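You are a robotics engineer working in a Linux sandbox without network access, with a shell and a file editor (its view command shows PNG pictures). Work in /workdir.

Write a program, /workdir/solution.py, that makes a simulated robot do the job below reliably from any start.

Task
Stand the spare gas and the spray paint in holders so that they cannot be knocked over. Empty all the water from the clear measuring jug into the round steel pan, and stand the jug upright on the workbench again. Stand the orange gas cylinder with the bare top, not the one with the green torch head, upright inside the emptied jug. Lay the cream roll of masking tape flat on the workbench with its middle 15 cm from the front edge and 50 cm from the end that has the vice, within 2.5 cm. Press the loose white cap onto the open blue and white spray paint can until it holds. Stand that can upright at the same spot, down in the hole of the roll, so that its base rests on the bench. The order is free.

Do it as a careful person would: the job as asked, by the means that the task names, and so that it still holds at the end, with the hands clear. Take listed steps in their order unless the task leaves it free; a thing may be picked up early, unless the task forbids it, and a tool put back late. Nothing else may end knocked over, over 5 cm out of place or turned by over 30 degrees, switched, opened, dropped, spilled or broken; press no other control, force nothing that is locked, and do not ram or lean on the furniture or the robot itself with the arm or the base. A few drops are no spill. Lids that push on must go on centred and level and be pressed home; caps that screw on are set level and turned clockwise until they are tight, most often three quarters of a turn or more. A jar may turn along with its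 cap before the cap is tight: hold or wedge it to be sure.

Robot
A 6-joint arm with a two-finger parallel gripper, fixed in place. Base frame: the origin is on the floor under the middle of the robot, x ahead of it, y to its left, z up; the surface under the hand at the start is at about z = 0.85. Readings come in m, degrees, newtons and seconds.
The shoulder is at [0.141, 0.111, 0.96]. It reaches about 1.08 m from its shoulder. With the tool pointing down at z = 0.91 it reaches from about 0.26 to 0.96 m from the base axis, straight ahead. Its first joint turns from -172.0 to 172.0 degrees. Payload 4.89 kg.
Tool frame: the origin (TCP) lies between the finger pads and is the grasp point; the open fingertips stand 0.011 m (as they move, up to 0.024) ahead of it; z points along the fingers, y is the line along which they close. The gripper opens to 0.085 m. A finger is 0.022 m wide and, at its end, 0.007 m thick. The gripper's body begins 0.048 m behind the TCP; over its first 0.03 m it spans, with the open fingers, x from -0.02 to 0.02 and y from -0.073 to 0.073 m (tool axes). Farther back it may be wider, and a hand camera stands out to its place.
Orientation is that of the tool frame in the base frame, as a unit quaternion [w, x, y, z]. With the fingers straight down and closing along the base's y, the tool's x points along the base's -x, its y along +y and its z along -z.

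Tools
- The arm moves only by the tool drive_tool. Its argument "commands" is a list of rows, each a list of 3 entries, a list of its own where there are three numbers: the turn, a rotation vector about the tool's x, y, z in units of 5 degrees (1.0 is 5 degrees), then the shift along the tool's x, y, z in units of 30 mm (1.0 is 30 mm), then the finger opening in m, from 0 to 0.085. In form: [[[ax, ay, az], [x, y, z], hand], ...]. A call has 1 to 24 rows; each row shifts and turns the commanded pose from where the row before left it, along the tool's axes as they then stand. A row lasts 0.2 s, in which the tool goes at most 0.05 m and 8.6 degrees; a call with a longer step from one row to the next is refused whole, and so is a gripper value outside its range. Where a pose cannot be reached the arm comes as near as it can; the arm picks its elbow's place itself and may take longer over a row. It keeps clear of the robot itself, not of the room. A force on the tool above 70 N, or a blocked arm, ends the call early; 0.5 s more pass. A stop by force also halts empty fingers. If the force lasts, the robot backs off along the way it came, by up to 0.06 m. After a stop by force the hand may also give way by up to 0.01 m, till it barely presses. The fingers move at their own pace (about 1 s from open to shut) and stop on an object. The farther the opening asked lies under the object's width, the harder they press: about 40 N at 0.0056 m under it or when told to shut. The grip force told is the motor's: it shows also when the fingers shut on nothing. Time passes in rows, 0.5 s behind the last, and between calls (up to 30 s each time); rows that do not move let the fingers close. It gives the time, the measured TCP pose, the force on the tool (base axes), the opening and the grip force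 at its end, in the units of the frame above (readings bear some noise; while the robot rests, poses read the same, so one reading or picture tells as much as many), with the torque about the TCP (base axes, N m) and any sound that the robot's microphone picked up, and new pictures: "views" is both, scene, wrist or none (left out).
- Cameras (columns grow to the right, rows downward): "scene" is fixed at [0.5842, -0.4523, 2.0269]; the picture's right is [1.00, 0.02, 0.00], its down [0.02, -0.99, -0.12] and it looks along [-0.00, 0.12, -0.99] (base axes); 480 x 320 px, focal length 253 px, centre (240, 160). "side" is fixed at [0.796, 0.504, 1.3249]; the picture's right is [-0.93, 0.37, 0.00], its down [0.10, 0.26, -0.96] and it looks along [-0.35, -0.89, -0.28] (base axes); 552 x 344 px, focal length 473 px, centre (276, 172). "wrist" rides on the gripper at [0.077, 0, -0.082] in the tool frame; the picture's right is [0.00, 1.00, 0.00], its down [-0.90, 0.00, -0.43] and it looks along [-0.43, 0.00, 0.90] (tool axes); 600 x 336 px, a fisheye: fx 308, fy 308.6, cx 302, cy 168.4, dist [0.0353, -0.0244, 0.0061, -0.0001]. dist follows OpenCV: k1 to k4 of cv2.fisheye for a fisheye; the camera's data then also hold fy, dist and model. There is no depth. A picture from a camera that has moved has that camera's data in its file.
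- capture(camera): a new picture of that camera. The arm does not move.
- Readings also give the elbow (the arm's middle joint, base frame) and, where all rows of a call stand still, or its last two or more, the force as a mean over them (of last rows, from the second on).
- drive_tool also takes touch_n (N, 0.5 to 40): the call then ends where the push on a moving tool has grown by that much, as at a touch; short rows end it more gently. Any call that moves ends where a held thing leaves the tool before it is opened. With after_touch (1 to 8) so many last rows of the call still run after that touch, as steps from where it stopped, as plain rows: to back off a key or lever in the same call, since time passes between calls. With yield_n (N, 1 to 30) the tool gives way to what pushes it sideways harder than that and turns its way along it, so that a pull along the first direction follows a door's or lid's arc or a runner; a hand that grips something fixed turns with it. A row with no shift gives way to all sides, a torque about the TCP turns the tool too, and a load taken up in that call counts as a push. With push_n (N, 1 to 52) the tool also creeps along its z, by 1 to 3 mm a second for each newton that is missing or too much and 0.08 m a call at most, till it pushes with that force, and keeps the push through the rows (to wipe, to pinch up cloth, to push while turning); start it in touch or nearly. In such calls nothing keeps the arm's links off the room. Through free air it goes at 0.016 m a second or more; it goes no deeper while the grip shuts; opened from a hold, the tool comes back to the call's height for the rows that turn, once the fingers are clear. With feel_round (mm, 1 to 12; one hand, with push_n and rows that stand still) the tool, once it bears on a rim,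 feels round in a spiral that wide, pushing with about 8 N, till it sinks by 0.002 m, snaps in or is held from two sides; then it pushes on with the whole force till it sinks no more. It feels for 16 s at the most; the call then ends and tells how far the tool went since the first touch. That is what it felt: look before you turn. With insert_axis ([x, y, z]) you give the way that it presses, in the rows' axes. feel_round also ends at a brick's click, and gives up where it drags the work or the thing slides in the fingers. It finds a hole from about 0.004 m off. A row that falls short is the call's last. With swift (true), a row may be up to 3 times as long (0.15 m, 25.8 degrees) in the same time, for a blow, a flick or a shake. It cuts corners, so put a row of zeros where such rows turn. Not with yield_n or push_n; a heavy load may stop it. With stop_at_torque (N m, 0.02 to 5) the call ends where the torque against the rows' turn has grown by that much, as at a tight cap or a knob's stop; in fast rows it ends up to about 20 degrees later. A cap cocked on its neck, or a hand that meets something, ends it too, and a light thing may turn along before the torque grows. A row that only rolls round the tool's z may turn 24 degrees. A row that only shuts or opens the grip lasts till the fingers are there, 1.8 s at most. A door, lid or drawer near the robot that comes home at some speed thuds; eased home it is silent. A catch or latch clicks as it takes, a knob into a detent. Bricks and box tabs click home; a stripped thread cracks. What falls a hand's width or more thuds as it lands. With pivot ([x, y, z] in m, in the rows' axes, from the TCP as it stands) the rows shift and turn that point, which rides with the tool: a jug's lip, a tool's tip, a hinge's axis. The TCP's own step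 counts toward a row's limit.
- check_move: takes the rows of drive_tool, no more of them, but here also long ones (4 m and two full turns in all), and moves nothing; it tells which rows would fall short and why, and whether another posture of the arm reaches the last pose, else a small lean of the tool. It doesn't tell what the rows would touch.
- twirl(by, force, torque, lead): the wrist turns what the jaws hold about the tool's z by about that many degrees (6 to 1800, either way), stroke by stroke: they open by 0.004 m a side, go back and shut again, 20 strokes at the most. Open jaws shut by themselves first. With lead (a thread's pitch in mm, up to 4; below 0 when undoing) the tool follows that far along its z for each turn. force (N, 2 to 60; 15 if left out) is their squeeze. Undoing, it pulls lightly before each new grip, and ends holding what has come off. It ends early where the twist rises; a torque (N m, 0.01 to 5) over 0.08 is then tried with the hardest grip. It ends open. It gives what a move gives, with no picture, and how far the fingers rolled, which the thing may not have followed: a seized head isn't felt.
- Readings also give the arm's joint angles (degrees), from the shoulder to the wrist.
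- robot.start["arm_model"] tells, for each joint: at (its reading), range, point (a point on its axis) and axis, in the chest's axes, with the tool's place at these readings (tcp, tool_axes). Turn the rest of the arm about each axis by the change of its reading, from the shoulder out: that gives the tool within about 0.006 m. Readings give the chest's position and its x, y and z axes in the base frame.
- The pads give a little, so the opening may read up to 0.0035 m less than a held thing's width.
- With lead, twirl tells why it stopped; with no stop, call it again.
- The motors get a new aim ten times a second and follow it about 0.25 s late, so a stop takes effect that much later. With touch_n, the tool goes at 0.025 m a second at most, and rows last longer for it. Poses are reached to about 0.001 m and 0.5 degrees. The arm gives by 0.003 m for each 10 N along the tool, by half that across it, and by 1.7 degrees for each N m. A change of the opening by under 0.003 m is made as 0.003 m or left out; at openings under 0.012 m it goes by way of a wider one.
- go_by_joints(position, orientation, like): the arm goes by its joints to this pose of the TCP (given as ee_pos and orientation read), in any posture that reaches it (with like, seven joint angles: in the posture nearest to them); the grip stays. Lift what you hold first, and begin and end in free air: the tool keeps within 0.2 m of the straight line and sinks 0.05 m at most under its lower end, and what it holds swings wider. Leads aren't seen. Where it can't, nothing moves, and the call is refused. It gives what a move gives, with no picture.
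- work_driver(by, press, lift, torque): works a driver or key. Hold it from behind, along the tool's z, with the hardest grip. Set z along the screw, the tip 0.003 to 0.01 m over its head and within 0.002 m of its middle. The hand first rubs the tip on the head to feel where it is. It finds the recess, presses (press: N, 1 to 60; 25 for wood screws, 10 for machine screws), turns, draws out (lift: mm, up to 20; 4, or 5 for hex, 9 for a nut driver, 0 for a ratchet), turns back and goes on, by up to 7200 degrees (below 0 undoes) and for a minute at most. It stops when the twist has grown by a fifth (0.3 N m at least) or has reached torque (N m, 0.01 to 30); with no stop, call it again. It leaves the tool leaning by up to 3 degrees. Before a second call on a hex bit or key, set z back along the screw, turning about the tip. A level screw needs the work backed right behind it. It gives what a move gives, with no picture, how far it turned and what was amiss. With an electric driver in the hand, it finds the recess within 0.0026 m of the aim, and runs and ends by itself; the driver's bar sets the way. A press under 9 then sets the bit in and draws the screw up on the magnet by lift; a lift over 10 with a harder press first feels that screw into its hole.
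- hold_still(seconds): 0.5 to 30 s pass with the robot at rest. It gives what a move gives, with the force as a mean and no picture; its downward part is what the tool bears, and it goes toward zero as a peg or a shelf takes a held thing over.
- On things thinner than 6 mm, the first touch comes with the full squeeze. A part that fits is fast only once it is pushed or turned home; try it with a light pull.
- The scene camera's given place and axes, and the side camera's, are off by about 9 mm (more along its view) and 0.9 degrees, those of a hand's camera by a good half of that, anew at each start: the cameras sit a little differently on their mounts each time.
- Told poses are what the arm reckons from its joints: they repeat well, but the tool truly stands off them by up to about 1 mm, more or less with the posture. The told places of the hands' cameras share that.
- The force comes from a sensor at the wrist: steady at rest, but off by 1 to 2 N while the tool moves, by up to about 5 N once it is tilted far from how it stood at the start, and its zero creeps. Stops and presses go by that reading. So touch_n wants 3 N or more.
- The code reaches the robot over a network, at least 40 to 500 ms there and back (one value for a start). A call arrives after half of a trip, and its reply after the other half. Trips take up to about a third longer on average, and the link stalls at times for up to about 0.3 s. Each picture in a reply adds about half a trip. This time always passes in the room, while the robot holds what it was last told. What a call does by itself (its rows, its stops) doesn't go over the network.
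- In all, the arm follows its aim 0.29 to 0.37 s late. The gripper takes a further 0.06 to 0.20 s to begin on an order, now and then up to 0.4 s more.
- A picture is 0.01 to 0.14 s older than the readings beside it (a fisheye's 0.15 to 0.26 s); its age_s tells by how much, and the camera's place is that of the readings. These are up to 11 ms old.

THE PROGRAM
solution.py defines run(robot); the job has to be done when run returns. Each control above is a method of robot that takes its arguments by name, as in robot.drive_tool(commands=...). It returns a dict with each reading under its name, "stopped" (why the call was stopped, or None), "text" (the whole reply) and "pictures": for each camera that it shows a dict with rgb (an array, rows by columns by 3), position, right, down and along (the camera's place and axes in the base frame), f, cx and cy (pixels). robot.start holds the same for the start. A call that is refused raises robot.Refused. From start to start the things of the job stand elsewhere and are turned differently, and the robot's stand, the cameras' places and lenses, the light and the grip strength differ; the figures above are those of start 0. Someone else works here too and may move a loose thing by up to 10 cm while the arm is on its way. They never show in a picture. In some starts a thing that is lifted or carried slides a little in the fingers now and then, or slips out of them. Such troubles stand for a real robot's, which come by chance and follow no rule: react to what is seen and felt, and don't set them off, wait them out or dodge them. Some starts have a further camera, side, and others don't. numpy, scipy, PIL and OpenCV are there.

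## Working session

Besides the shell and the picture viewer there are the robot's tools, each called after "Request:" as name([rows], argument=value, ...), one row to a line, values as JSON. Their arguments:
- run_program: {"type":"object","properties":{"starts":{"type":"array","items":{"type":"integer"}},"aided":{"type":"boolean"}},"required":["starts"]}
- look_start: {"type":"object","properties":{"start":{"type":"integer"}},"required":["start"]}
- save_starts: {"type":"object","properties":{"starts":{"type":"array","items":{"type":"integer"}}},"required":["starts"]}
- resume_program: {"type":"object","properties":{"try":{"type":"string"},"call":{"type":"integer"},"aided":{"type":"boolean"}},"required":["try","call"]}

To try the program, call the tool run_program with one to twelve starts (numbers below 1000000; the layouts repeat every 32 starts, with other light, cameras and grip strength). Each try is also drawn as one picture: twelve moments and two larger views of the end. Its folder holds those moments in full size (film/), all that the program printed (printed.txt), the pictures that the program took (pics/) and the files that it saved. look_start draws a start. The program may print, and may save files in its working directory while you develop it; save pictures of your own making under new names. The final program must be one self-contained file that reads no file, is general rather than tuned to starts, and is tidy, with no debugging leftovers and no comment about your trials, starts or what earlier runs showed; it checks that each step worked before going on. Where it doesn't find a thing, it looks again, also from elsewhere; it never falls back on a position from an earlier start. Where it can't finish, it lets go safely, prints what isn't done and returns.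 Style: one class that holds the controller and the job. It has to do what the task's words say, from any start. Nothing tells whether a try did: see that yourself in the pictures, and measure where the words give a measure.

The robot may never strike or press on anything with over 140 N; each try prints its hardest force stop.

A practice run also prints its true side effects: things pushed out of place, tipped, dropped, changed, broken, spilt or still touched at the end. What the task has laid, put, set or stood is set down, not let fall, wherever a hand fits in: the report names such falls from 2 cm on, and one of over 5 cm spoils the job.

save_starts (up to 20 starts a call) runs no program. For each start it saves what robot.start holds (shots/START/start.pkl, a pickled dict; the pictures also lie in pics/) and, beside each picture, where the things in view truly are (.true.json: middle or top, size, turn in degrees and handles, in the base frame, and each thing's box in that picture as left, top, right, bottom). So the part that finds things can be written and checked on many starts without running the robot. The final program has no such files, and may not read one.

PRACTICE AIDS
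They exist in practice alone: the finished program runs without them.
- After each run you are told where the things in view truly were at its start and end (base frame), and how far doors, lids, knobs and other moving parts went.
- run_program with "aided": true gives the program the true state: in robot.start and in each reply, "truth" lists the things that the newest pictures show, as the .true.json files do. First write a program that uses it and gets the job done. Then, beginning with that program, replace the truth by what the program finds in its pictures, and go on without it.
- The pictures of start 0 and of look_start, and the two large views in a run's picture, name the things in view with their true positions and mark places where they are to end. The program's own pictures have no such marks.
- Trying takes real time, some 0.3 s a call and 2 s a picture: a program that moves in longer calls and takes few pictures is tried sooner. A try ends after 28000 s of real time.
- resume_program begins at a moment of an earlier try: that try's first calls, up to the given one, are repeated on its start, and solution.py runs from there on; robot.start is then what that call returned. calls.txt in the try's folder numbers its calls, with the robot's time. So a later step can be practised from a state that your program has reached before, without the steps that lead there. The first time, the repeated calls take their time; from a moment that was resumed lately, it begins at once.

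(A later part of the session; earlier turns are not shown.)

```bash
cd /workdir; ls; ls dev runs; wc -l dev/p*.py; cat dev/p0_head.py dev/p1_ctrl.py
```

```text
dev
pics
runs
shots
solution.py
start0
v
dev:
base0.py
cam.py
e1.py
e2.py
e3.py
e4.py
p0_head.py
p1_ctrl.py
p2_arm.py
p3_plan.py
p4_truth.py
p6_job.py
p9_dev.py
simworld.py

runs:
003_start0
004_start0
005_start0
006_start0
007_start0
008_start0
009_start1
010_start2
010_start3
010_start4
010_start5
010_start6
010_start7
  119 dev/p0_head.py
   93 dev/p1_ctrl.py
  165 dev/p2_arm.py
   60 dev/p3_plan.py
   74 dev/p4_truth.py
  219 dev/p6_job.py
   12 dev/p9_dev.py
  742 total
"""Workbench job: empty the jug and stand the gas cylinder in it; lay the tape, stand the capped can in it.

Lengths are in metres and angles in degrees. Poses are 4 x 4 matrices in the base frame. Heights of
things are counted from the bench top.
"""
import itertools
import math
from types import SimpleNamespace

import cv2
import numpy as np
from scipy.optimize import least_squares
from scipy.spatial.transform import Rotation

BENCH_Z = 0.85
BENCH_LENGTH, BENCH_DEPTH = 1.76, 0.76
SPOT = (0.50, 0.15)             # the roll's place: from the vice end, from the front edge
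OPEN = 0.085
UP = np.array([0.0, 0.0, 1.0])

# Outer radius and height of each thing.
SIZE = {"gas": (0.0365, 0.276), "can": (0.033, 0.179), "cap": (0.033, 0.051),
        "tape": (0.056, 0.025), "pan": (0.116, 0.100), "jug": (0.059, 0.145)}
HANDLE = 0.095                  # from the jug's axis to its handle bar; the jug's x points to the spout
LIP = np.array([0.071, 0.0, 0.145])
CAP_SEAT = 0.1475               # height of the cap's lower edge when it is home
CLUTTER_HEIGHT = 0.125


def turn(axis, degrees):
    """Rotation matrices about a base axis, for one angle or an array of them."""
    angle = np.radians(np.asarray(degrees, float))
    vectors = angle.reshape(-1, 1) * np.eye(3)["xyz".index(axis)]
    return Rotation.from_rotvec(vectors).as_matrix().reshape(angle.shape + (3, 3))


def pose(position, rotation=np.eye(3)):
    position, rotation = np.asarray(position, float), np.asarray(rotation, float)
    out = np.zeros(np.broadcast_shapes(position.shape[:-1], rotation.shape[:-2]) + (4, 4))
    out[..., :3, :3], out[..., :3, 3], out[..., 3, 3] = rotation, position, 1.0
    return out


def shifted(poses, offset):
    return pose(poses[..., :3, 3] + offset, poses[..., :3, :3])


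def backed(poses, distance):
    """Tool poses drawn back along the fingers."""
    return shifted(poses, -distance * poses[..., :3, 2])


def aim(azimuth, lean=0.0):
    """Tool orientation that leans from straight down toward an azimuth, the camera on the near side."""
    return turn("z", azimuth) @ turn("y", -np.asarray(lean, float)) @ np.diag([-1.0, 1.0, -1.0])


def heading(degrees):
    angle = np.radians(degrees)
    return np.stack([np.cos(angle), np.sin(angle), np.zeros_like(angle)], -1)


def bearing(vector):
    vector = np.asarray(vector)
    return np.degrees(np.arctan2(vector[..., 1], vector[..., 0]))


def wrap(degrees):
    return (degrees + 180.0) % 360.0 - 180.0


def norm(vectors):
    return np.linalg.norm(vectors, axis=-1)


def dot(a, b):
    return np.sum(a * b, axis=-1)


def apply(poses, points):
    """Points (n, 3) carried by poses (..., 4, 4), as (..., n, 3)."""
    return np.asarray(points) @ np.swapaxes(poses[..., :3, :3], -1, -2) + poses[..., None, :3, 3]


def circle(radius, height, count):
    return radius * heading(np.arange(count) * 360.0 / count) + height * UP


def between(a, b, shares):
    """Poses on the straight way from a to b."""
    shares = np.asarray(shares, float)[:, None]
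    twist = Rotation.from_matrix(a[:3, :3].T @ b[:3, :3]).as_rotvec()
    return pose(a[:3, 3] + shares * (b[:3, 3] - a[:3, 3]), a[:3, :3] @ Rotation.from_rotvec(shares * twist).as_matrix())


def gaps(poses):
    """Distances and angles from each pose of a path to the next."""
    relative = np.swapaxes(poses[:-1, :3, :3], 1, 2) @ poses[1:, :3, :3]
    return norm(np.diff(poses[:, :3, 3], axis=0)), np.degrees(Rotation.from_matrix(relative).magnitude())


def resample(poses, step, degrees, ease=0):
    """A path cut into steps of at most this length and angle, gathering speed over `ease` steps."""
    distance, angle = gaps(poses)
    run = np.r_[0.0, np.cumsum(np.maximum(np.maximum(distance / step, angle / degrees), 1e-9))]
    for count in itertools.count(max(1, math.ceil(run[-1]))):
        index = np.arange(count)
        speed = np.minimum(1.0, (np.minimum(index, index[::-1]) + 1.0) / (ease + 1.0))
        if speed.sum() >= run[-1]:
            break
    place = np.interp(np.cumsum(speed) * run[-1] / speed.sum(), run, np.arange(len(run)))
    first = np.minimum(place.astype(int), len(run) - 2)
    share = (place - first)[:, None]
    a, b = poses[first], poses[first + 1]
    twist = Rotation.from_matrix(np.swapaxes(a[:, :3, :3], 1, 2) @ b[:, :3, :3]).as_rotvec()
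    return pose(a[:, :3, 3] + share * (b[:, :3, 3] - a[:, :3, 3]),
                a[:, :3, :3] @ Rotation.from_rotvec(share * twist).as_matrix())


class Job:
    """The arm's controller, its eyes, and the job."""

    def __init__(self, robot):
        self.robot = robot
        self.state = robot.start
        self.arm = self.read_arm_model()
        self.aimed = self.measured()        # the commanded tool pose
        self.opening = OPEN                 # the commanded finger opening
        self.bench = None                   # frame at the front corner by the vice: x along the front, y inward
        self.things = {}                    # name -> frame at the middle of its foot
        self.clutter = np.zeros((0, 4))
        self.held = None                    # name of the thing in the hand
        self.grip = None                    # the tool's pose in the frame of the held thing
        self.way = None                     # how that thing was approached
        self.emptied = False
        self.init_vision()

    # ------------------------------------------------------------------ moving

    def measured(self):
        w, x, y, z = self.state["orientation"]
        return pose(self.state["ee_pos"], Rotation.from_quat([x, y, z, w]).as_matrix())

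    def send(self, poses, touch=None):
        """One call of at most 24 rows. True if it ended at a touch; other stops raise."""
        steps = np.linalg.inv(np.concatenate([[self.aimed], poses[:-1]])) @ poses
        turns = Rotation.from_matrix(steps[:, :3, :3]).as_rotvec(degrees=True) / 5.0
        rows = [[t.tolist(), s.tolist(), float(self.opening)] for t, s in zip(turns, steps[:, :3, 3] / 0.03)]
        self.state = self.robot.drive_tool(commands=rows, **({"touch_n": touch} if touch else {}))
        stopped = self.state["stopped"]
        self.aimed = self.measured() if stopped else poses[-1]
        if stopped and "left the tool" in stopped:
            name, self.held = self.held, None
            raise RuntimeError(f"the {name} slipped out of the fingers")
        if stopped and not (touch and "as much as was asked" in stopped):
            raise RuntimeError(stopped)
        return bool(stopped)

    def follow(self, path, step=0.04, degrees=8.0, ease=2, touch=None, rest=0):
        """Drive along a path from the commanded pose, easing in and out of each call."""
        path = np.concatenate([[self.aimed], path])
        rows = resample(path, step, degrees)
        calls = math.ceil(len(rows) / (22 - ease - rest))
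        for index, part in enumerate(np.array_split(rows, calls)):
            part = resample(np.concatenate([[self.aimed], part]), step * 1.001, degrees * 1.001, ease)
            if index == calls - 1:
                part = np.concatenate([part, np.repeat(part[-1:], rest, axis=0)])
            if self.send(part, touch):
                return True
        return False

    def move(self, target, step=0.02, **options):
        return self.follow(target[None], step, **options)

    def align(self, target):
        """A short, exact move: it starts from the measured pose, so that no drift is carried along."""
        self.aimed = self.measured()
        self.move(target, 0.015, ease=1, rest=2)

    def feel(self, target, force=4.0):
        """A slow move that ends at a touch. Returns how far short of the target it ended."""
        touched = self.move(target, 0.004, degrees=2.0, ease=0, touch=force)
        return norm(self.aimed[:3, 3] - target[:3, 3]) if touched else 0.0

    def fingers(self, opening):
        self.opening = opening
        self.send(self.aimed[None])

    def weigh(self):
        """The downward load on the tool."""
        self.state = self.robot.hold_still(seconds=0.6)
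        return -self.state["force"][2]

    def travel(self, target, without=()):
        """Go to a pose over and around all that stands on the bench."""
        load = (self.held, self.grip) if self.held else None
        width = self.state["opening"] if self.held else max(self.opening, self.state["opening"])
        path = self.route(self.aimed, target, width, load, without)
        if path is None:
            raise RuntimeError("no free way for the arm")
        if self.held == "jug" and not self.emptied:
            self.follow(path[1:], 0.02, 4.0, ease=4, rest=1)
        else:
            self.follow(path[1:], 0.03 if self.held else 0.045, 7.0, rest=2)

    def rise(self, height):
        """Go straight up, as far as the arm reaches."""
        poses = shifted(self.aimed, np.linspace(0.0, height, 11)[:, None] * UP)
        reachable = np.logical_and.accumulate(self.posture(poses).slack[1:] > -2.0)
        if reachable.any():
            self.move(poses[1:][reachable][-1], 0.015 if self.held else 0.03, rest=1)
```

```bash
cd /workdir; cat dev/p2_arm.py dev/p3_plan.py
```

```text
    # ------------------------------------------------------------------ the arm's geometry

    def read_arm_model(self):
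        """Link lengths and joint ranges from the robot's own description."""
        start = self.robot.start
        model = start["arm_model"]
        point, axis = np.array(model["point"]), np.array(model["axis"])
        across = axis[1]

        def span(a, b):
            return norm(b - a - ((b - a) @ across) * across)

        return SimpleNamespace(
            base=np.array(start["chest position"]) + [point[0, 0], point[0, 1], point[1, 2]],
            upper=span(point[1], point[3]), fore=span(point[3], point[4]),
            side=(point[6] - point[0]) @ across, wrist=abs((point[6] - point[5]) @ axis[5]),
            tool=(np.array(model["tcp"]) - point[5]) @ axis[6],
            limits=np.delete(np.array(model["range"]), 2, axis=0))

    def posture(self, poses):
        """Joint angles and link places for tool poses, elbow up and wrist behind the tool.

        `slack` tells, in degrees, how far the posture is from a joint limit or a singular pose.
        """
        arm = self.arm
        fingers = poses[..., :3, 2]
        wrist = poses[..., :3, 3] - arm.tool * fingers
        offset = wrist - arm.base
        radius = np.maximum(norm(offset[..., :2]), arm.side + 1e-6)
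        pan = bearing(offset) - np.degrees(np.arcsin(arm.side / radius))
        out, across = heading(pan), heading(pan + 90.0)
        bend = np.degrees(np.arccos(np.clip(dot(fingers, across), -1, 1)))
        link = np.cross(fingers, across)
        link /= norm(link)[..., None] + 1e-9
        ahead, above = dot(offset - arm.wrist * link, out), (offset - arm.wrist * link)[..., 2]
        cosine = (ahead ** 2 + above ** 2 - arm.upper ** 2 - arm.fore ** 2) / (2 * arm.upper * arm.fore)
        elbow = np.arccos(np.clip(cosine, -1, 1))
        shoulder = np.arctan2(ahead, above) - np.arctan2(arm.fore * np.sin(elbow), arm.upper + arm.fore * np.cos(elbow))
        pitch = np.degrees(shoulder + elbow + np.arctan2(link[..., 2], dot(link, out)))
        tool_x = poses[..., :3, 0]
        roll = np.degrees(np.arctan2(dot(np.cross(-link, tool_x), fingers), dot(-link, tool_x)))
        joints = np.stack([pan, np.degrees(shoulder), np.degrees(elbow), pitch, bend, roll], -1)
        slack = np.minimum(joints - arm.limits[:, 0], arm.limits[:, 1] - joints).min(-1) - 4.0
        slack = np.minimum.reduce([slack, joints[..., 2] - 14.0, bend - 15.0, 165.0 - bend, (radius - 0.22) * 300.0])
        joint = arm.base + arm.upper * (np.sin(shoulder)[..., None] * out + np.cos(shoulder)[..., None] * UP)
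        return SimpleNamespace(joints=joints, slack=slack, elbow=joint, wrist=wrist, link=link, across=across)

    def spheres(self, poses, opening):
        """Balls that cover the arm and the hand: their centres, their radii, and the posture's slack."""
        arm, at = self.arm, self.posture(poses)
        knee = at.wrist - arm.wrist * at.link
        fore_end = knee - arm.side * at.across
        balls = [(arm.base + share * (at.elbow - arm.base) + 0.138 * at.across, 0.068) for share in (0.4, 0.6, 0.8, 1.0)]
        balls += [(at.elbow + share * (fore_end - at.elbow), 0.066 - 0.02 * share) for share in np.linspace(0, 1, 8)]
        balls += [(fore_end - 0.025 * at.across, 0.047), (fore_end + 0.065 * at.across, 0.045), (knee, 0.046),
                  (knee - 0.03 * at.link, 0.05), (knee + 0.05 * at.link, 0.045)]
        half = opening / 2
        hand = [(0, 0, -arm.tool - 0.03, 0.05), (0, 0, -arm.tool + 0.02, 0.048), (0, 0, -0.17, 0.046),
                (0, 0, -0.125, 0.044), (0, 0, -0.085, 0.04), (0.082, 0, -0.094, 0.032), (0.055, 0, -0.125, 0.025)]
        for side in (-1, 1):
            hand += [(0, side * (half + 0.002), 0.006, 0.013), (0, side * (half + 0.008), -0.015, 0.016),
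                     (0, side * (half + 0.017), -0.036, 0.019), (0, side * (0.043 + 0.2 * half), -0.07, 0.022)]
        hand = np.array(hand)
        centres = np.concatenate([np.stack([c for c, _ in balls], -2), apply(poses, hand[:, :3])], -2)
        return centres, np.r_[[r for _, r in balls], hand[:, 3]], at.slack

    def posts(self, without=()):
        """All that stands on the bench as upright cylinders: rows of x, y, radius, top."""
        rows = [self.clutter]
        for name, place in self.things.items():
            if name in without or name == self.held:
                continue
            radius, height = SIZE[name]
            rows.append([[place[0, 3], place[1, 3], radius, place[2, 3] + height]])
            if name == "jug":
                for along, width in ((0.05, 0.022), (-0.07, 0.014), (-HANDLE + 0.004, 0.016)):
                    rows.append([[*apply(place, [[along, 0, 0]])[0, :2], width, place[2, 3] + height]])
        return np.concatenate(rows)

    @staticmethod
    def distance_to(posts, centres, radii):
        """Least distance of the balls (..., n, 3) from the posts."""
        least = np.full(centres.shape[:-2], 1.0)
        for x, y, radius, top in posts:
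            beside = np.hypot(centres[..., 0] - x, centres[..., 1] - y) - radius
            over = centres[..., 2] - top
            gap = np.where((beside > 0) & (over > 0), np.hypot(beside, over), np.maximum(beside, over))
            least = np.minimum(least, (gap - radii).min(-1))
        return least

    @staticmethod
    def hull(name):
        """Points on a thing's surface, in its own frame."""
        radius, height = SIZE[name]
        levels = np.linspace(0, height, 2 + int(height / 0.04))
        if name != "jug":
            return np.concatenate([circle(radius, level, 10) for level in levels])
        rings = [circle(0.05 + (radius - 0.05) * level / height, level, 10) for level in np.linspace(0, height, 7)]
        return np.concatenate(rings + [[LIP, [-HANDLE - 0.008, 0, 0.025], [-HANDLE - 0.008, 0, 0.13]]])

    def room(self, poses, opening, without=(), load=None, extra=None):
        """Clearance and joint slack at tool poses; `load` is a thing's name and the tool's pose in its frame."""
        centres, radii, slack = self.spheres(poses, opening)
        posts = self.posts(without) if extra is None else np.concatenate([self.posts(without), extra])
        clear = np.minimum(self.distance_to(posts, centres, radii),
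                           (centres[..., :-8, 2] - radii[:-8] - BENCH_Z).min(-1) + 0.01)
        if load is not None:
            points = apply(poses @ np.linalg.inv(load[1]), self.hull(load[0]))
            clear = np.minimum(clear, self.distance_to(posts, points, 0.0))
        return clear, slack

    @staticmethod
    def strain(clear, slack):
        """Cost of being near things or joint limits; infinite where a pose will not do."""
        cost = (np.maximum(0.0, 0.05 - clear) / 0.025) ** 2 + (np.maximum(0.0, 20.0 - slack) / 15.0) ** 2
        return np.where((clear > 0.006) & (slack > 0.0), cost, np.inf)

    def cost(self, stations, opening, **context):
        """Worst strain over a few stations, each an array of poses with one entry per choice."""
        return np.max([self.strain(*self.room(poses, opening, **context)) for poses in stations], axis=0)

    def radial(self, position):
        """The azimuth in which the tool points straight away from the arm's base at this place."""
        offset = np.asarray(position)[..., :2] - self.arm.base[:2]
        return bearing(offset) - np.degrees(np.arcsin(np.minimum(1.0, self.arm.side / norm(offset))))

    def sweep(self, a, b, winding):
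        """Poses that swing round the arm's base from a to b, turning about the vertical on the way."""
        shares = np.linspace(0, 1, 25)
        from_a, from_b = a[:3, 3] - self.arm.base, b[:3, 3] - self.arm.base
        swing = wrap(bearing(from_b) - bearing(from_a))
        radius = np.interp(shares, [0, 1], [norm(from_a[:2]), norm(from_b[:2])])
        position = self.arm.base + radius[:, None] * heading(bearing(from_a) + shares * swing)
        position[:, 2] = np.interp(shares, [0, 1], [a[2, 3], b[2, 3]])
        change = b[:3, :3] @ a[:3, :3].T
        yaw = math.degrees(math.atan2(change[1, 0] - change[0, 1], change[0, 0] + change[1, 1]))
        yaw = swing + wrap(yaw - swing) + 360.0 * winding
        rest = between(a, pose(b[:3, 3], turn("z", -yaw) @ b[:3, :3]), shares)
        return pose(position, turn("z", shares * yaw) @ rest[:, :3, :3])

    def route(self, a, b, opening, load=None, without=()):
        """The best way from a to b that goes up, across and down, or None."""
        best, least = None, np.inf
        context = dict(load=load, without=without)
        allowed = min(0.012, self.room(np.array([a, b]), opening, **context)[0].min() - 0.002)
        lowest = max(a[2, 3], b[2, 3])
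        for winding, rise, draw in itertools.product((0, -1, 1), np.arange(0, 0.46, 0.04), (0.0, 0.1, 0.2)):
            if 4.0 * rise + 3.0 * draw + abs(winding) >= least or lowest + rise > max(lowest, 1.45):
                continue
            tops = []
            for end in (a, b):
                outward = end[:2, 3] - self.arm.base[:2]
                inward = -outward / norm(outward) * np.clip(norm(outward) - 0.5, 0.0, draw)
                tops.append(shifted(end, [*inward, lowest + rise - end[2, 3]]))
            path = np.concatenate([[a], self.sweep(*tops, winding), [b]])
            path = np.concatenate([[a], resample(path, 0.02, 6.0)])
            at = self.posture(path)
            if at.slack[1:].min() < min(0.0, at.slack[0] - 0.5) or np.abs(np.diff(at.joints, axis=0)).max() > 30.0:
                continue
            clear = self.room(path, opening, **context)[0]
            cost = 4.0 * rise + 3.0 * draw + abs(winding) + 0.25 * np.sum((np.maximum(0.0, 0.07 - clear) / 0.03) ** 2)
            if clear.min() >= allowed and cost < least:
                best, least = path, cost
        return best

    # ------------------------------------------------------------------ choosing grips and places

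    def grips(self, name):
        """Ways to take a thing: tool poses in its frame, where the approach to each begins, and a cost."""
        if name == "jug":
            azimuth = np.array([90.0, -90.0])
            tool = pose(np.array([-HANDLE, 0, 0.094]) - 0.007 * heading(azimuth), aim(azimuth, 60.0))
            return SimpleNamespace(tool=tool, near=shifted(tool, -0.05 * heading(azimuth)), opening=0.034, cost=np.zeros(2))
        azimuth, lean, side = (a.ravel() for a in np.meshgrid(
            np.arange(0.0, 360.0, 15.0), {"gas": [62.0], "tape": [0.0, 15.0, 30.0], "can": [0.0, 15.0]}.get(name, [0.0]),
            [-1.0, 1.0] if name in ("tape", "rim") else [0.0]))
        wall, height, back, opening = {"gas": (0.0, 0.206, 0.085, OPEN), "can": (0.0, 0.139, 0.075, OPEN),
                                       "cap": (0.0, 0.029, 0.06, OPEN), "tape": (0.047, 0.028, 0.05, 0.045),
                                       "rim": (0.0565, 0.128, 0.06, 0.034)}[name]
        position = wall * side[:, None] * heading(azimuth + 90.0) + height * UP
        cost = 0.0 * lean if name == "gas" else lean / 15.0
        if name == "rim":
            cost = np.where(abs(abs(wrap(bearing(position))) - 95.0) < 40.0, 0.0, np.inf)
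        tool = pose(position, aim(azimuth, lean))
        near = backed(tool, back) if name == "gas" else shifted(tool, back * UP)
        return SimpleNamespace(tool=tool, near=near, opening=opening, cost=cost)

    def grip_costs(self, name, kind, frames, lift, without=()):
        """Cost of each grip of this kind on a thing that stands at each of the frames, as (frames, grips)."""
        ways = self.grips(kind)
        tool, near = frames[:, None] @ ways.tool, frames[:, None] @ ways.near
        cost = self.cost([tool, near, shifted(near, 0.06 * UP), shifted(tool, lift * UP)], ways.opening,
                         without=(name, *without))
        roll = self.posture(tool).joints[..., 5]
        return cost + ways.cost + (roll / 120.0) ** 2

    def plan_pour(self, grip):
        """Tool poses that tip the jug over the pan, the lip as low as the arm allows, and their cost."""
        pan = self.things["pan"][:3, 3]
        tilts = np.array([0.0, 20.0, 35.0, 50.0, 65.0, 80.0, 95.0, 108.0])
        lowest = SIZE["pan"][1] + np.array([0.175, 0.16, 0.125, 0.09, 0.062, 0.04, 0.035, 0.035])
        rises = np.arange(0.0, 0.141, 0.02)
        square = self.radial(pan) - bearing(grip[:3, 2])
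        swing, drift, draw = (a.ravel() for a in np.meshgrid(np.arange(-45.0, 46.0, 15.0), [-30.0, 0.0, 30.0], [0.0, 0.025, 0.045]))
        azimuth = (square + swing)[:, None] + drift[:, None] * (tilts - 60.0) / 108.0
        spot = pan - draw[:, None, None] * heading(self.radial(pan)) - 0.025 * heading(azimuth)

        def tool_poses(spot, height, azimuth, tilt):
            attitude = turn("z", azimuth) @ turn("y", tilt)
            return pose(spot + height[..., None] * UP - attitude @ LIP, attitude) @ grip

        poses = tool_poses(spot[:, :, None], lowest[:, None] + rises, azimuth[:, :, None], tilts[:, None])
        clear, slack = self.room(poses, 0.012, without=("jug",))
        points = apply(poses @ np.linalg.inv(grip), self.hull("jug"))
        clear = np.minimum(clear, self.distance_to(self.posts(("jug",)), points, 0.0) + 0.012)
        costs = self.strain(clear - 0.006, slack) + (rises / 0.06) ** 2 * np.where(tilts > 40.0, 1.0, 0.2)[:, None]
        worst = costs.min(-1)
        total = 0.5 * (worst.max(-1) + worst.mean(-1)) + (draw / 0.04) ** 2 + (swing / 60.0) ** 2 + (drift / 60.0) ** 2
        best = np.argmin(total)
        fine = np.arange(0.0, tilts[-1] + 1.0, 2.0)
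        heights = lowest + rises[costs[best].argmin(-1)]
        path = tool_poses(np.stack([np.interp(fine, tilts, column) for column in spot[best].T], -1),
                          np.interp(fine, tilts, heights), np.interp(fine, tilts, azimuth[best]), fine)
        return SimpleNamespace(path=path, tilts=fine, heights=heights, cost=total[best])
```

```bash
cd /workdir; cat dev/p4_truth.py dev/p6_job.py dev/p9_dev.py
```

```text
    def init_vision(self):
        self.log = []; self.truth = {}; self.note(self.robot.start); self.first = dict(self.truth)

    def note(self, rep):
        for t in rep.get("truth", []):
            old = self.truth.get(t["name"])
            if old and t["name"] in NAMES and norm(np.array(old["centre"]) - t["centre"]) > 0.006 and NAMES.get(t["name"]) != self.held and (old["foot_top_z"][0] < 0.856 or t["tilt"] > 5):
                print("   MOVED", t["name"], old["centre"], "->", t["centre"], t.get("tilt"), "t", self.state["t"], "tcp", self.state["ee_pos"])
            self.truth[t["name"]] = t

    def snap(self, camera, tag):
        rep = self.robot.capture(camera=camera); self.note(rep)
        self.log.append(dict(tag=tag, cam=camera, pic=rep["pictures"][camera], T=self.measured(), opening=self.state["opening"], held=self.held, truth=dict(self.truth), seen=[t["name"] for t in rep["truth"]], t=self.state["t"], emptied=self.emptied))

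    def true_frame(self, name):
        t = self.truth.get({v: k for k, v in NAMES.items()}[name])
        if t is None:
            return pose(apply(self.bench, [[0.36, 0.05, 0]])[0])
        c = np.array(t["centre"]); c[2] = t["foot_top_z"][0]
        if name == "jug":
            return pose(c - 0.016 * heading(t["yaw"]), turn("z", t["yaw"] + 180))
        return pose(c)

    def trace(self, tag):
        if tag in ("over", "over pan", "lifted"):
            self.snap("wrist", f"{self.held} {tag}")
            if tag != "lifted" and self.held in ("jug", "gas"):
                self.snap("scene", f"{self.held} {tag}")
            t = self.truth.get({v: k for k, v in NAMES.items()}[self.held])
            exp = self.measured() @ np.linalg.inv(self.grip)
            c = apply(exp, [[-0.016 if self.held == "jug" else 0, 0, SIZE[self.held][1] / 2]])[0]
            if t: print("  ", self.held, tag, "t", self.state["t"], "slide(tool) mm", np.round((np.array(t["centre"]) - c) @ self.measured()[:3, :3] * 1000), "tilt", t["tilt"], "op", self.state["opening"], self.state["finger_force"])
        else:
            print("  ", self.held, tag, self.state["force"], [l for l in self.state["text"].split("\n") if "sound" in l or "hear" in l])

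    def view_from(self, target, distance, slant, azimuth, spread=0.0):
        """The reachable tool pose whose camera comes nearest to this view of a point."""
        more, steeper, turned = (a.ravel() for a in np.meshgrid([0.0, 0.05, 0.1, 0.2], [0.0, 8.0, 16.0, 26.0, 36.0, -10.0], np.arange(-180.0, 180.0, 15.0)))
        attitude = aim(azimuth + turned, slant + steeper - 25.6)
        camera = target - (distance + more)[:, None] * (attitude @ [-0.432, 0.0, 0.902])
        poses = pose(camera - attitude @ [0.077, 0.0, -0.082], attitude)
        cost = self.cost([poses], self.opening) + more / 0.06 + abs(steeper) / 12.0 + abs(turned) / 60.0
        return poses[np.argmin(cost)]

    def survey(self):
        b = self.truth["workbench top"]; u = heading(b["yaw"] + 180.); v = heading(b["yaw"] + 90.)
        self.bench = np.eye(4); self.bench[:3, 0] = u; self.bench[:3, 1] = v; self.bench[:3, 3] = np.array(b["top"]) - 0.88 * u - 0.38 * v
        self.clutter = np.array([[*apply(self.bench, [[a, c, 0]])[0, :2], 0.08, 1.15] for a in np.arange(0.1, 1.5, 0.1) for c in (0.05, 0.15, 0.25, 0.35)])
        for along, inward, distance, slant, turned in ((0.95, 0.2, 0.55, 15, 0), (0.7, 0.25, 0.52, 22, -70), (0.5, 0.36, 0.58, 22, 0), (0.3, 0.25, 0.52, 22, 70), (0.12, 0.12, 0.52, 8, 0)):
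            target = apply(self.bench, [[along, inward, 0]])[0]
            self.travel(self.view_from(target, distance, slant, self.radial(target) + turned))
            self.snap("wrist", "survey")
        self.snap("scene", "survey")
        rows = [(0.16,0.04,0.09,0.125),(0.16,-0.05,0.07,0.125),(0.78,0.41,0.06,0.125),(0.84,0.43,0.06,0.125),(0.9,0.45,0.06,0.125),(1.11,0.40,0.06,0.08),(1.17,0.4,0.06,0.08),(1.23,0.4,0.06,0.08)]
        self.clutter = np.array([[*apply(self.bench, [[a, c, 0]])[0, :2], r, BENCH_Z + h] for a, c, r, h in rows])
        self.things = {n: self.true_frame(n) for n in SIZE}

    def survey_things(self):
        self.snap("scene", "again"); self.snap("wrist", "again")
        self.things = {n: self.true_frame(n) for n in SIZE}

    def refresh(self, name):
        self.snap("wrist", "refresh " + name)
        old = self.things[name]; self.things[name] = self.true_frame(name)
        return norm(old[:2, 3] - self.things[name][:2, 3])

    def locate(self, name):
        for _ in range(2):
            target = self.things[name][:3, 3] + SIZE[name][1] * UP
            self.travel(self.view_from(target, 0.22, 12.0, self.radial(target)))
            self.snap("wrist", "locate " + name)
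            old = self.things[name]; self.things[name] = self.true_frame(name)
            if norm(old[:2, 3] - self.things[name][:2, 3]) < 0.03: break

    # ------------------------------------------------------------------ taking and setting down

    def spot(self):
        """The frame of the place where the roll belongs."""
        return pose(apply(self.bench, [[*SPOT, 0.0]])[0])

    def free_places(self, name, margin):
        """Points of the bench where a thing has room, away from the edges and from the roll's place."""
        along, inward = np.meshgrid(np.arange(0.1, BENCH_LENGTH - 0.1, 0.03), np.arange(0.1, BENCH_DEPTH - 0.1, 0.03))
        points = apply(self.bench, np.stack([along.ravel(), inward.ravel(), 0.0 * along.ravel()], -1))
        reach = norm(points[:, :2] - self.arm.base[:2])
        radius = SIZE[name][0]
        free = self.distance_to(self.posts((name,)), points[:, None], radius) > margin
        free &= (reach > 0.42) & (reach < 0.82) & (norm(points - self.spot()[:3, 3]) > radius + 0.15)
        return points[free]

    def jug_places(self):
        """Frames in which the jug has room to stand, and how far each is from where it stood."""
        points = self.free_places("jug", 0.045)
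        frames = pose(points[:, None], turn("z", np.arange(0.0, 360.0, 20.0))).reshape(-1, 4, 4)
        frames = frames[self.distance_to(self.posts(("jug",)), apply(frames, [[-HANDLE, 0, 0.02]]), 0.0) > 0.045]
        frames = frames[norm(apply(frames, [[-HANDLE, 0, 0]])[:, 0] - self.spot()[:3, 3]) > 0.17]
        if not len(frames):
            raise RuntimeError("no room for the jug")
        return frames, norm(frames[:, :3, 3] - self.things["jug"][:3, 3])

    def take(self, name, kind, choose):
        """Grip a thing and lift it a little. `choose` gives the cost of each way to grip it as it stands."""
        ways = self.grips(kind)
        width = {"gas": 0.070, "can": 0.066, "cap": 0.066, "tape": 0.019, "jug": 0.010, "rim": 0.005}[kind]
        for _ in range(4):
            costs = choose()
            index = np.argmin(costs)
            if not np.isfinite(costs[index]):
                raise RuntimeError(f"no room to grip the {name}")
            tool, near = ways.tool[index], ways.near[index]
            self.opening = ways.opening
            if kind != "jug":
                self.travel(shifted(self.things[name] @ near, 0.06 * UP))
                if self.refresh(name) > 0.025:
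                    continue
                self.align(self.things[name] @ near)
            else:
                self.travel(self.things[name] @ near)
            if self.refresh(name) < 0.015:
                break
        else:
            raise RuntimeError(f"the {name} doesn't stay where it was seen")
        frame = self.things[name]
        self.align(frame @ near)
        self.way = SimpleNamespace(back=np.linalg.inv(tool) @ near, opening=ways.opening, kind=kind, index=index)
        if kind == "jug":
            short = self.feel(frame @ between(near, tool, [0.72])[0], 5.0)
            if not short:
                self.fingers(0.019)
                short = self.feel(frame @ tool, 7.0)
        else:
            short = self.feel(frame @ tool, 5.0)
        if short > 0.005:
            self.opening = ways.opening
            self.move(frame @ near, 0.01)
            raise RuntimeError(f"the fingers met something on their way to the {name}")
        self.tare = self.weigh()
        self.fingers(0.0)
        if abs(self.state["opening"] - width) > 0.0042:
            self.let_go()
            raise RuntimeError(f"the fingers didn't close on the {name}")
        self.held, self.grip = name, np.linalg.inv(frame) @ self.measured()
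        self.move(shifted(self.aimed, 0.04 * UP), 0.008, rest=1)
        self.trace("lifted")

    def let_go(self):
        """Open the fingers and draw them back the way they came."""
        self.held = None
        away = self.aimed @ self.way.back
        if self.way.kind == "jug":
            self.fingers(0.019)
            self.move(between(self.aimed, away, [0.35])[0], 0.005, ease=0)
        self.fingers(self.way.opening)
        self.move(away, 0.01, rest=2)

    def set_down(self, frame, clear=0.04, without=()):
        """Carry the held thing over a place, lower it till it stands, and let go."""
        name = self.held
        self.travel(shifted(frame @ self.grip, clear * UP), without)
        self.trace("over")
        self.align(shifted(frame @ self.grip, clear * UP))
        short = self.feel(shifted(frame @ self.grip, -0.012 * UP), 3.0 if name == "tape" else 4.0)
        self.trace(f"down {short - 0.012:.4f}")
        self.things[name] = frame
        self.let_go()

    def shift(self, name, frames, extra=0.0, kind=None, **options):
        """Take a thing and stand it in the handiest of these frames."""
        kind = kind or name
        at_end = self.grip_costs(name, kind, frames, 0.06, options.get("without", ())) + np.reshape(extra, (-1, 1))
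        self.take(name, kind, lambda: self.grip_costs(name, kind, self.things[name][None], 0.06)[0] + at_end.min(0))
        self.set_down(frames[np.argmin(at_end[:, self.way.index])], **options)

    def turned(self, frame):
        """The same place in all turns about the vertical, with a small cost for turning."""
        angles = np.arange(-180.0, 180.0, 15.0)
        return pose(frame[:3, 3], turn("z", angles)), (angles / 180.0) ** 2

    def clear_spot(self):
        """Move aside whatever stands where the roll belongs."""
        for name in ("can", "cap"):
            if norm(self.things[name][:2, 3] - self.spot()[:2, 3]) < SIZE[name][0] + SIZE["tape"][0] + 0.012:
                self.locate(name)
                points = self.free_places(name, 0.06)
                distance = norm(points - self.things[name][:3, 3])
                order = np.argsort(distance)[:25]
                self.shift(name, pose(points[order]), 5.0 * distance[order])

    # ------------------------------------------------------------------ the steps of the job

    def empty_jug(self):
        self.locate("jug")
        ways = self.grips("jug")
        pours = np.array([self.plan_pour(tool).cost for tool in ways.tool])
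        if not np.isfinite(pours).any():
            raise RuntimeError("the arm can't pour into the pan where it stands")

        def handiness(frames):
            return self.grip_costs("jug", "jug", frames, 0.12) + 0.5 * (pours - pours.min())

        if handiness(self.things["jug"][None]).min() > 1.3:
            frames, distance = self.jug_places()
            cost = handiness(frames).min(1) + 4.0 * distance
            order = np.argsort(cost)[:40]
            self.shift("jug", frames[order], 2.0 * cost[order], "rim")
            self.locate("jug")
        self.take("jug", "jug", lambda: handiness(self.things["jug"][None])[0])
        full = self.weigh() - self.tare
        self.pour()
        self.stand_jug()
        print("full", full)

    def pour(self):
        plan = self.plan_pour(self.grip)
        if not np.isfinite(plan.cost):
            raise RuntimeError("the arm can't pour into the pan where it stands")
        self.travel(plan.path[0])
        self.trace("over pan")
        self.follow(plan.path[plan.tilts <= 30.0], 0.012, 3.0, ease=3)
        self.follow(plan.path[plan.tilts > 30.0], 0.005, 1.2, ease=1)
        self.state = self.robot.hold_still(seconds=4.0)
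        self.trace("poured")
        self.follow(plan.path[::-1], 0.02, 5.0)
        self.emptied = True

    def stand_jug(self):
        frames, distance = self.jug_places()
        cost = self.grip_costs("jug", "jug", frames, 0.12)[:, self.way.index] + 4.0 * distance
        order = np.argsort(cost)[:40]
        for_gas = self.grip_costs("gas", "gas", pose(frames[order, :3, 3]), 0.18, ("jug",)).min(1)
        self.set_down(frames[order[np.argmin(cost[order] + for_gas)]])

    def stand_gas(self):
        self.locate("jug")
        frames, turning = self.turned(shifted(self.things["jug"], 0.004 * UP))
        at_end = self.grip_costs("gas", "gas", frames, 0.18) + turning[:, None]
        self.take("gas", "gas", lambda: self.grip_costs("gas", "gas", self.things["gas"][None], 0.18)[0] + at_end.min(0))
        frame = frames[np.argmin(at_end[:, self.way.index])]
        self.set_down(frame, SIZE["jug"][1] + 0.035)

    def lay_tape(self):
        self.clear_spot()
        self.shift("tape", *self.turned(self.spot()))
        self.rise(0.06)
        self.refresh("tape")

    def stand_can(self):
        self.shift("can", *self.turned(self.things["tape"]), clear=0.055, without=("tape",))
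        self.refresh("can")

    def press_cap(self):
        seat = shifted(self.things["can"], CAP_SEAT * UP)
        frames, turning = self.turned(seat)
        at_end = self.grip_costs("cap", "cap", frames, 0.06, ("can",)) + 8.0 * turning[:, None]
        self.take("cap", "cap", lambda: self.grip_costs("cap", "cap", self.things["cap"][None], 0.06)[0] + at_end.min(0))
        target = frames[np.argmin(at_end[:, self.way.index])] @ self.grip
        self.travel(shifted(target, 0.065 * UP))
        self.trace("over")
        self.refresh("can")
        target[:2, 3] += self.things["can"][:2, 3] - seat[:2, 3]
        self.align(shifted(target, 0.04 * UP))
        short = self.feel(shifted(target, -0.01 * UP), 5.0)
        self.trace(f"touch {short - 0.01:.4f}")
        for _ in range(3):
            self.move(shifted(self.aimed, -0.003 * UP), 0.001, ease=0, rest=2)
            self.trace(f"press {self.aimed[2, 3] - target[2, 3]:.4f}")
        self.move(shifted(self.aimed, 0.018 * UP), 0.003, ease=0, rest=2)
        print("pull", self.weigh() - self.tare)
        self.feel(shifted(self.aimed, -0.02 * UP), 4.0)
        self.things["cap"] = shifted(self.things["can"], CAP_SEAT * UP)
        self.let_go()
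        self.refresh("cap")

    def recover(self):
        if self.held:
            self.set_down(self.things[self.held])
        self.fingers(max(self.opening, 0.03))
        self.rise(0.15)
        self.survey_things()

    def run(self):
        self.survey()
        for step in (self.empty_jug, self.stand_gas, self.lay_tape, self.stand_can, self.press_cap):
            for _ in range(3):
                try:
                    step()
                    break
                except RuntimeError as trouble:
                    print(f"{step.__name__}: {trouble}")
                    self.recover()
        self.rise(0.1)


NAMES = {'gas cylinder':'gas','masking tape':'tape','quench pan':'pan','spray can':'can','lid':'cap','measuring jug':'jug'}
def run(robot):
    import pickle, sys, io, traceback
    out = open('out.txt', 'w'); real = sys.stdout; sys.stdout = out
    job = Job(robot)
    try:
        job.run()
    except Exception:
        traceback.print_exc(file=out)
    finally:
        sys.stdout = real; out.close()
        pickle.dump(job.log, open('log.pkl', 'wb'))
```

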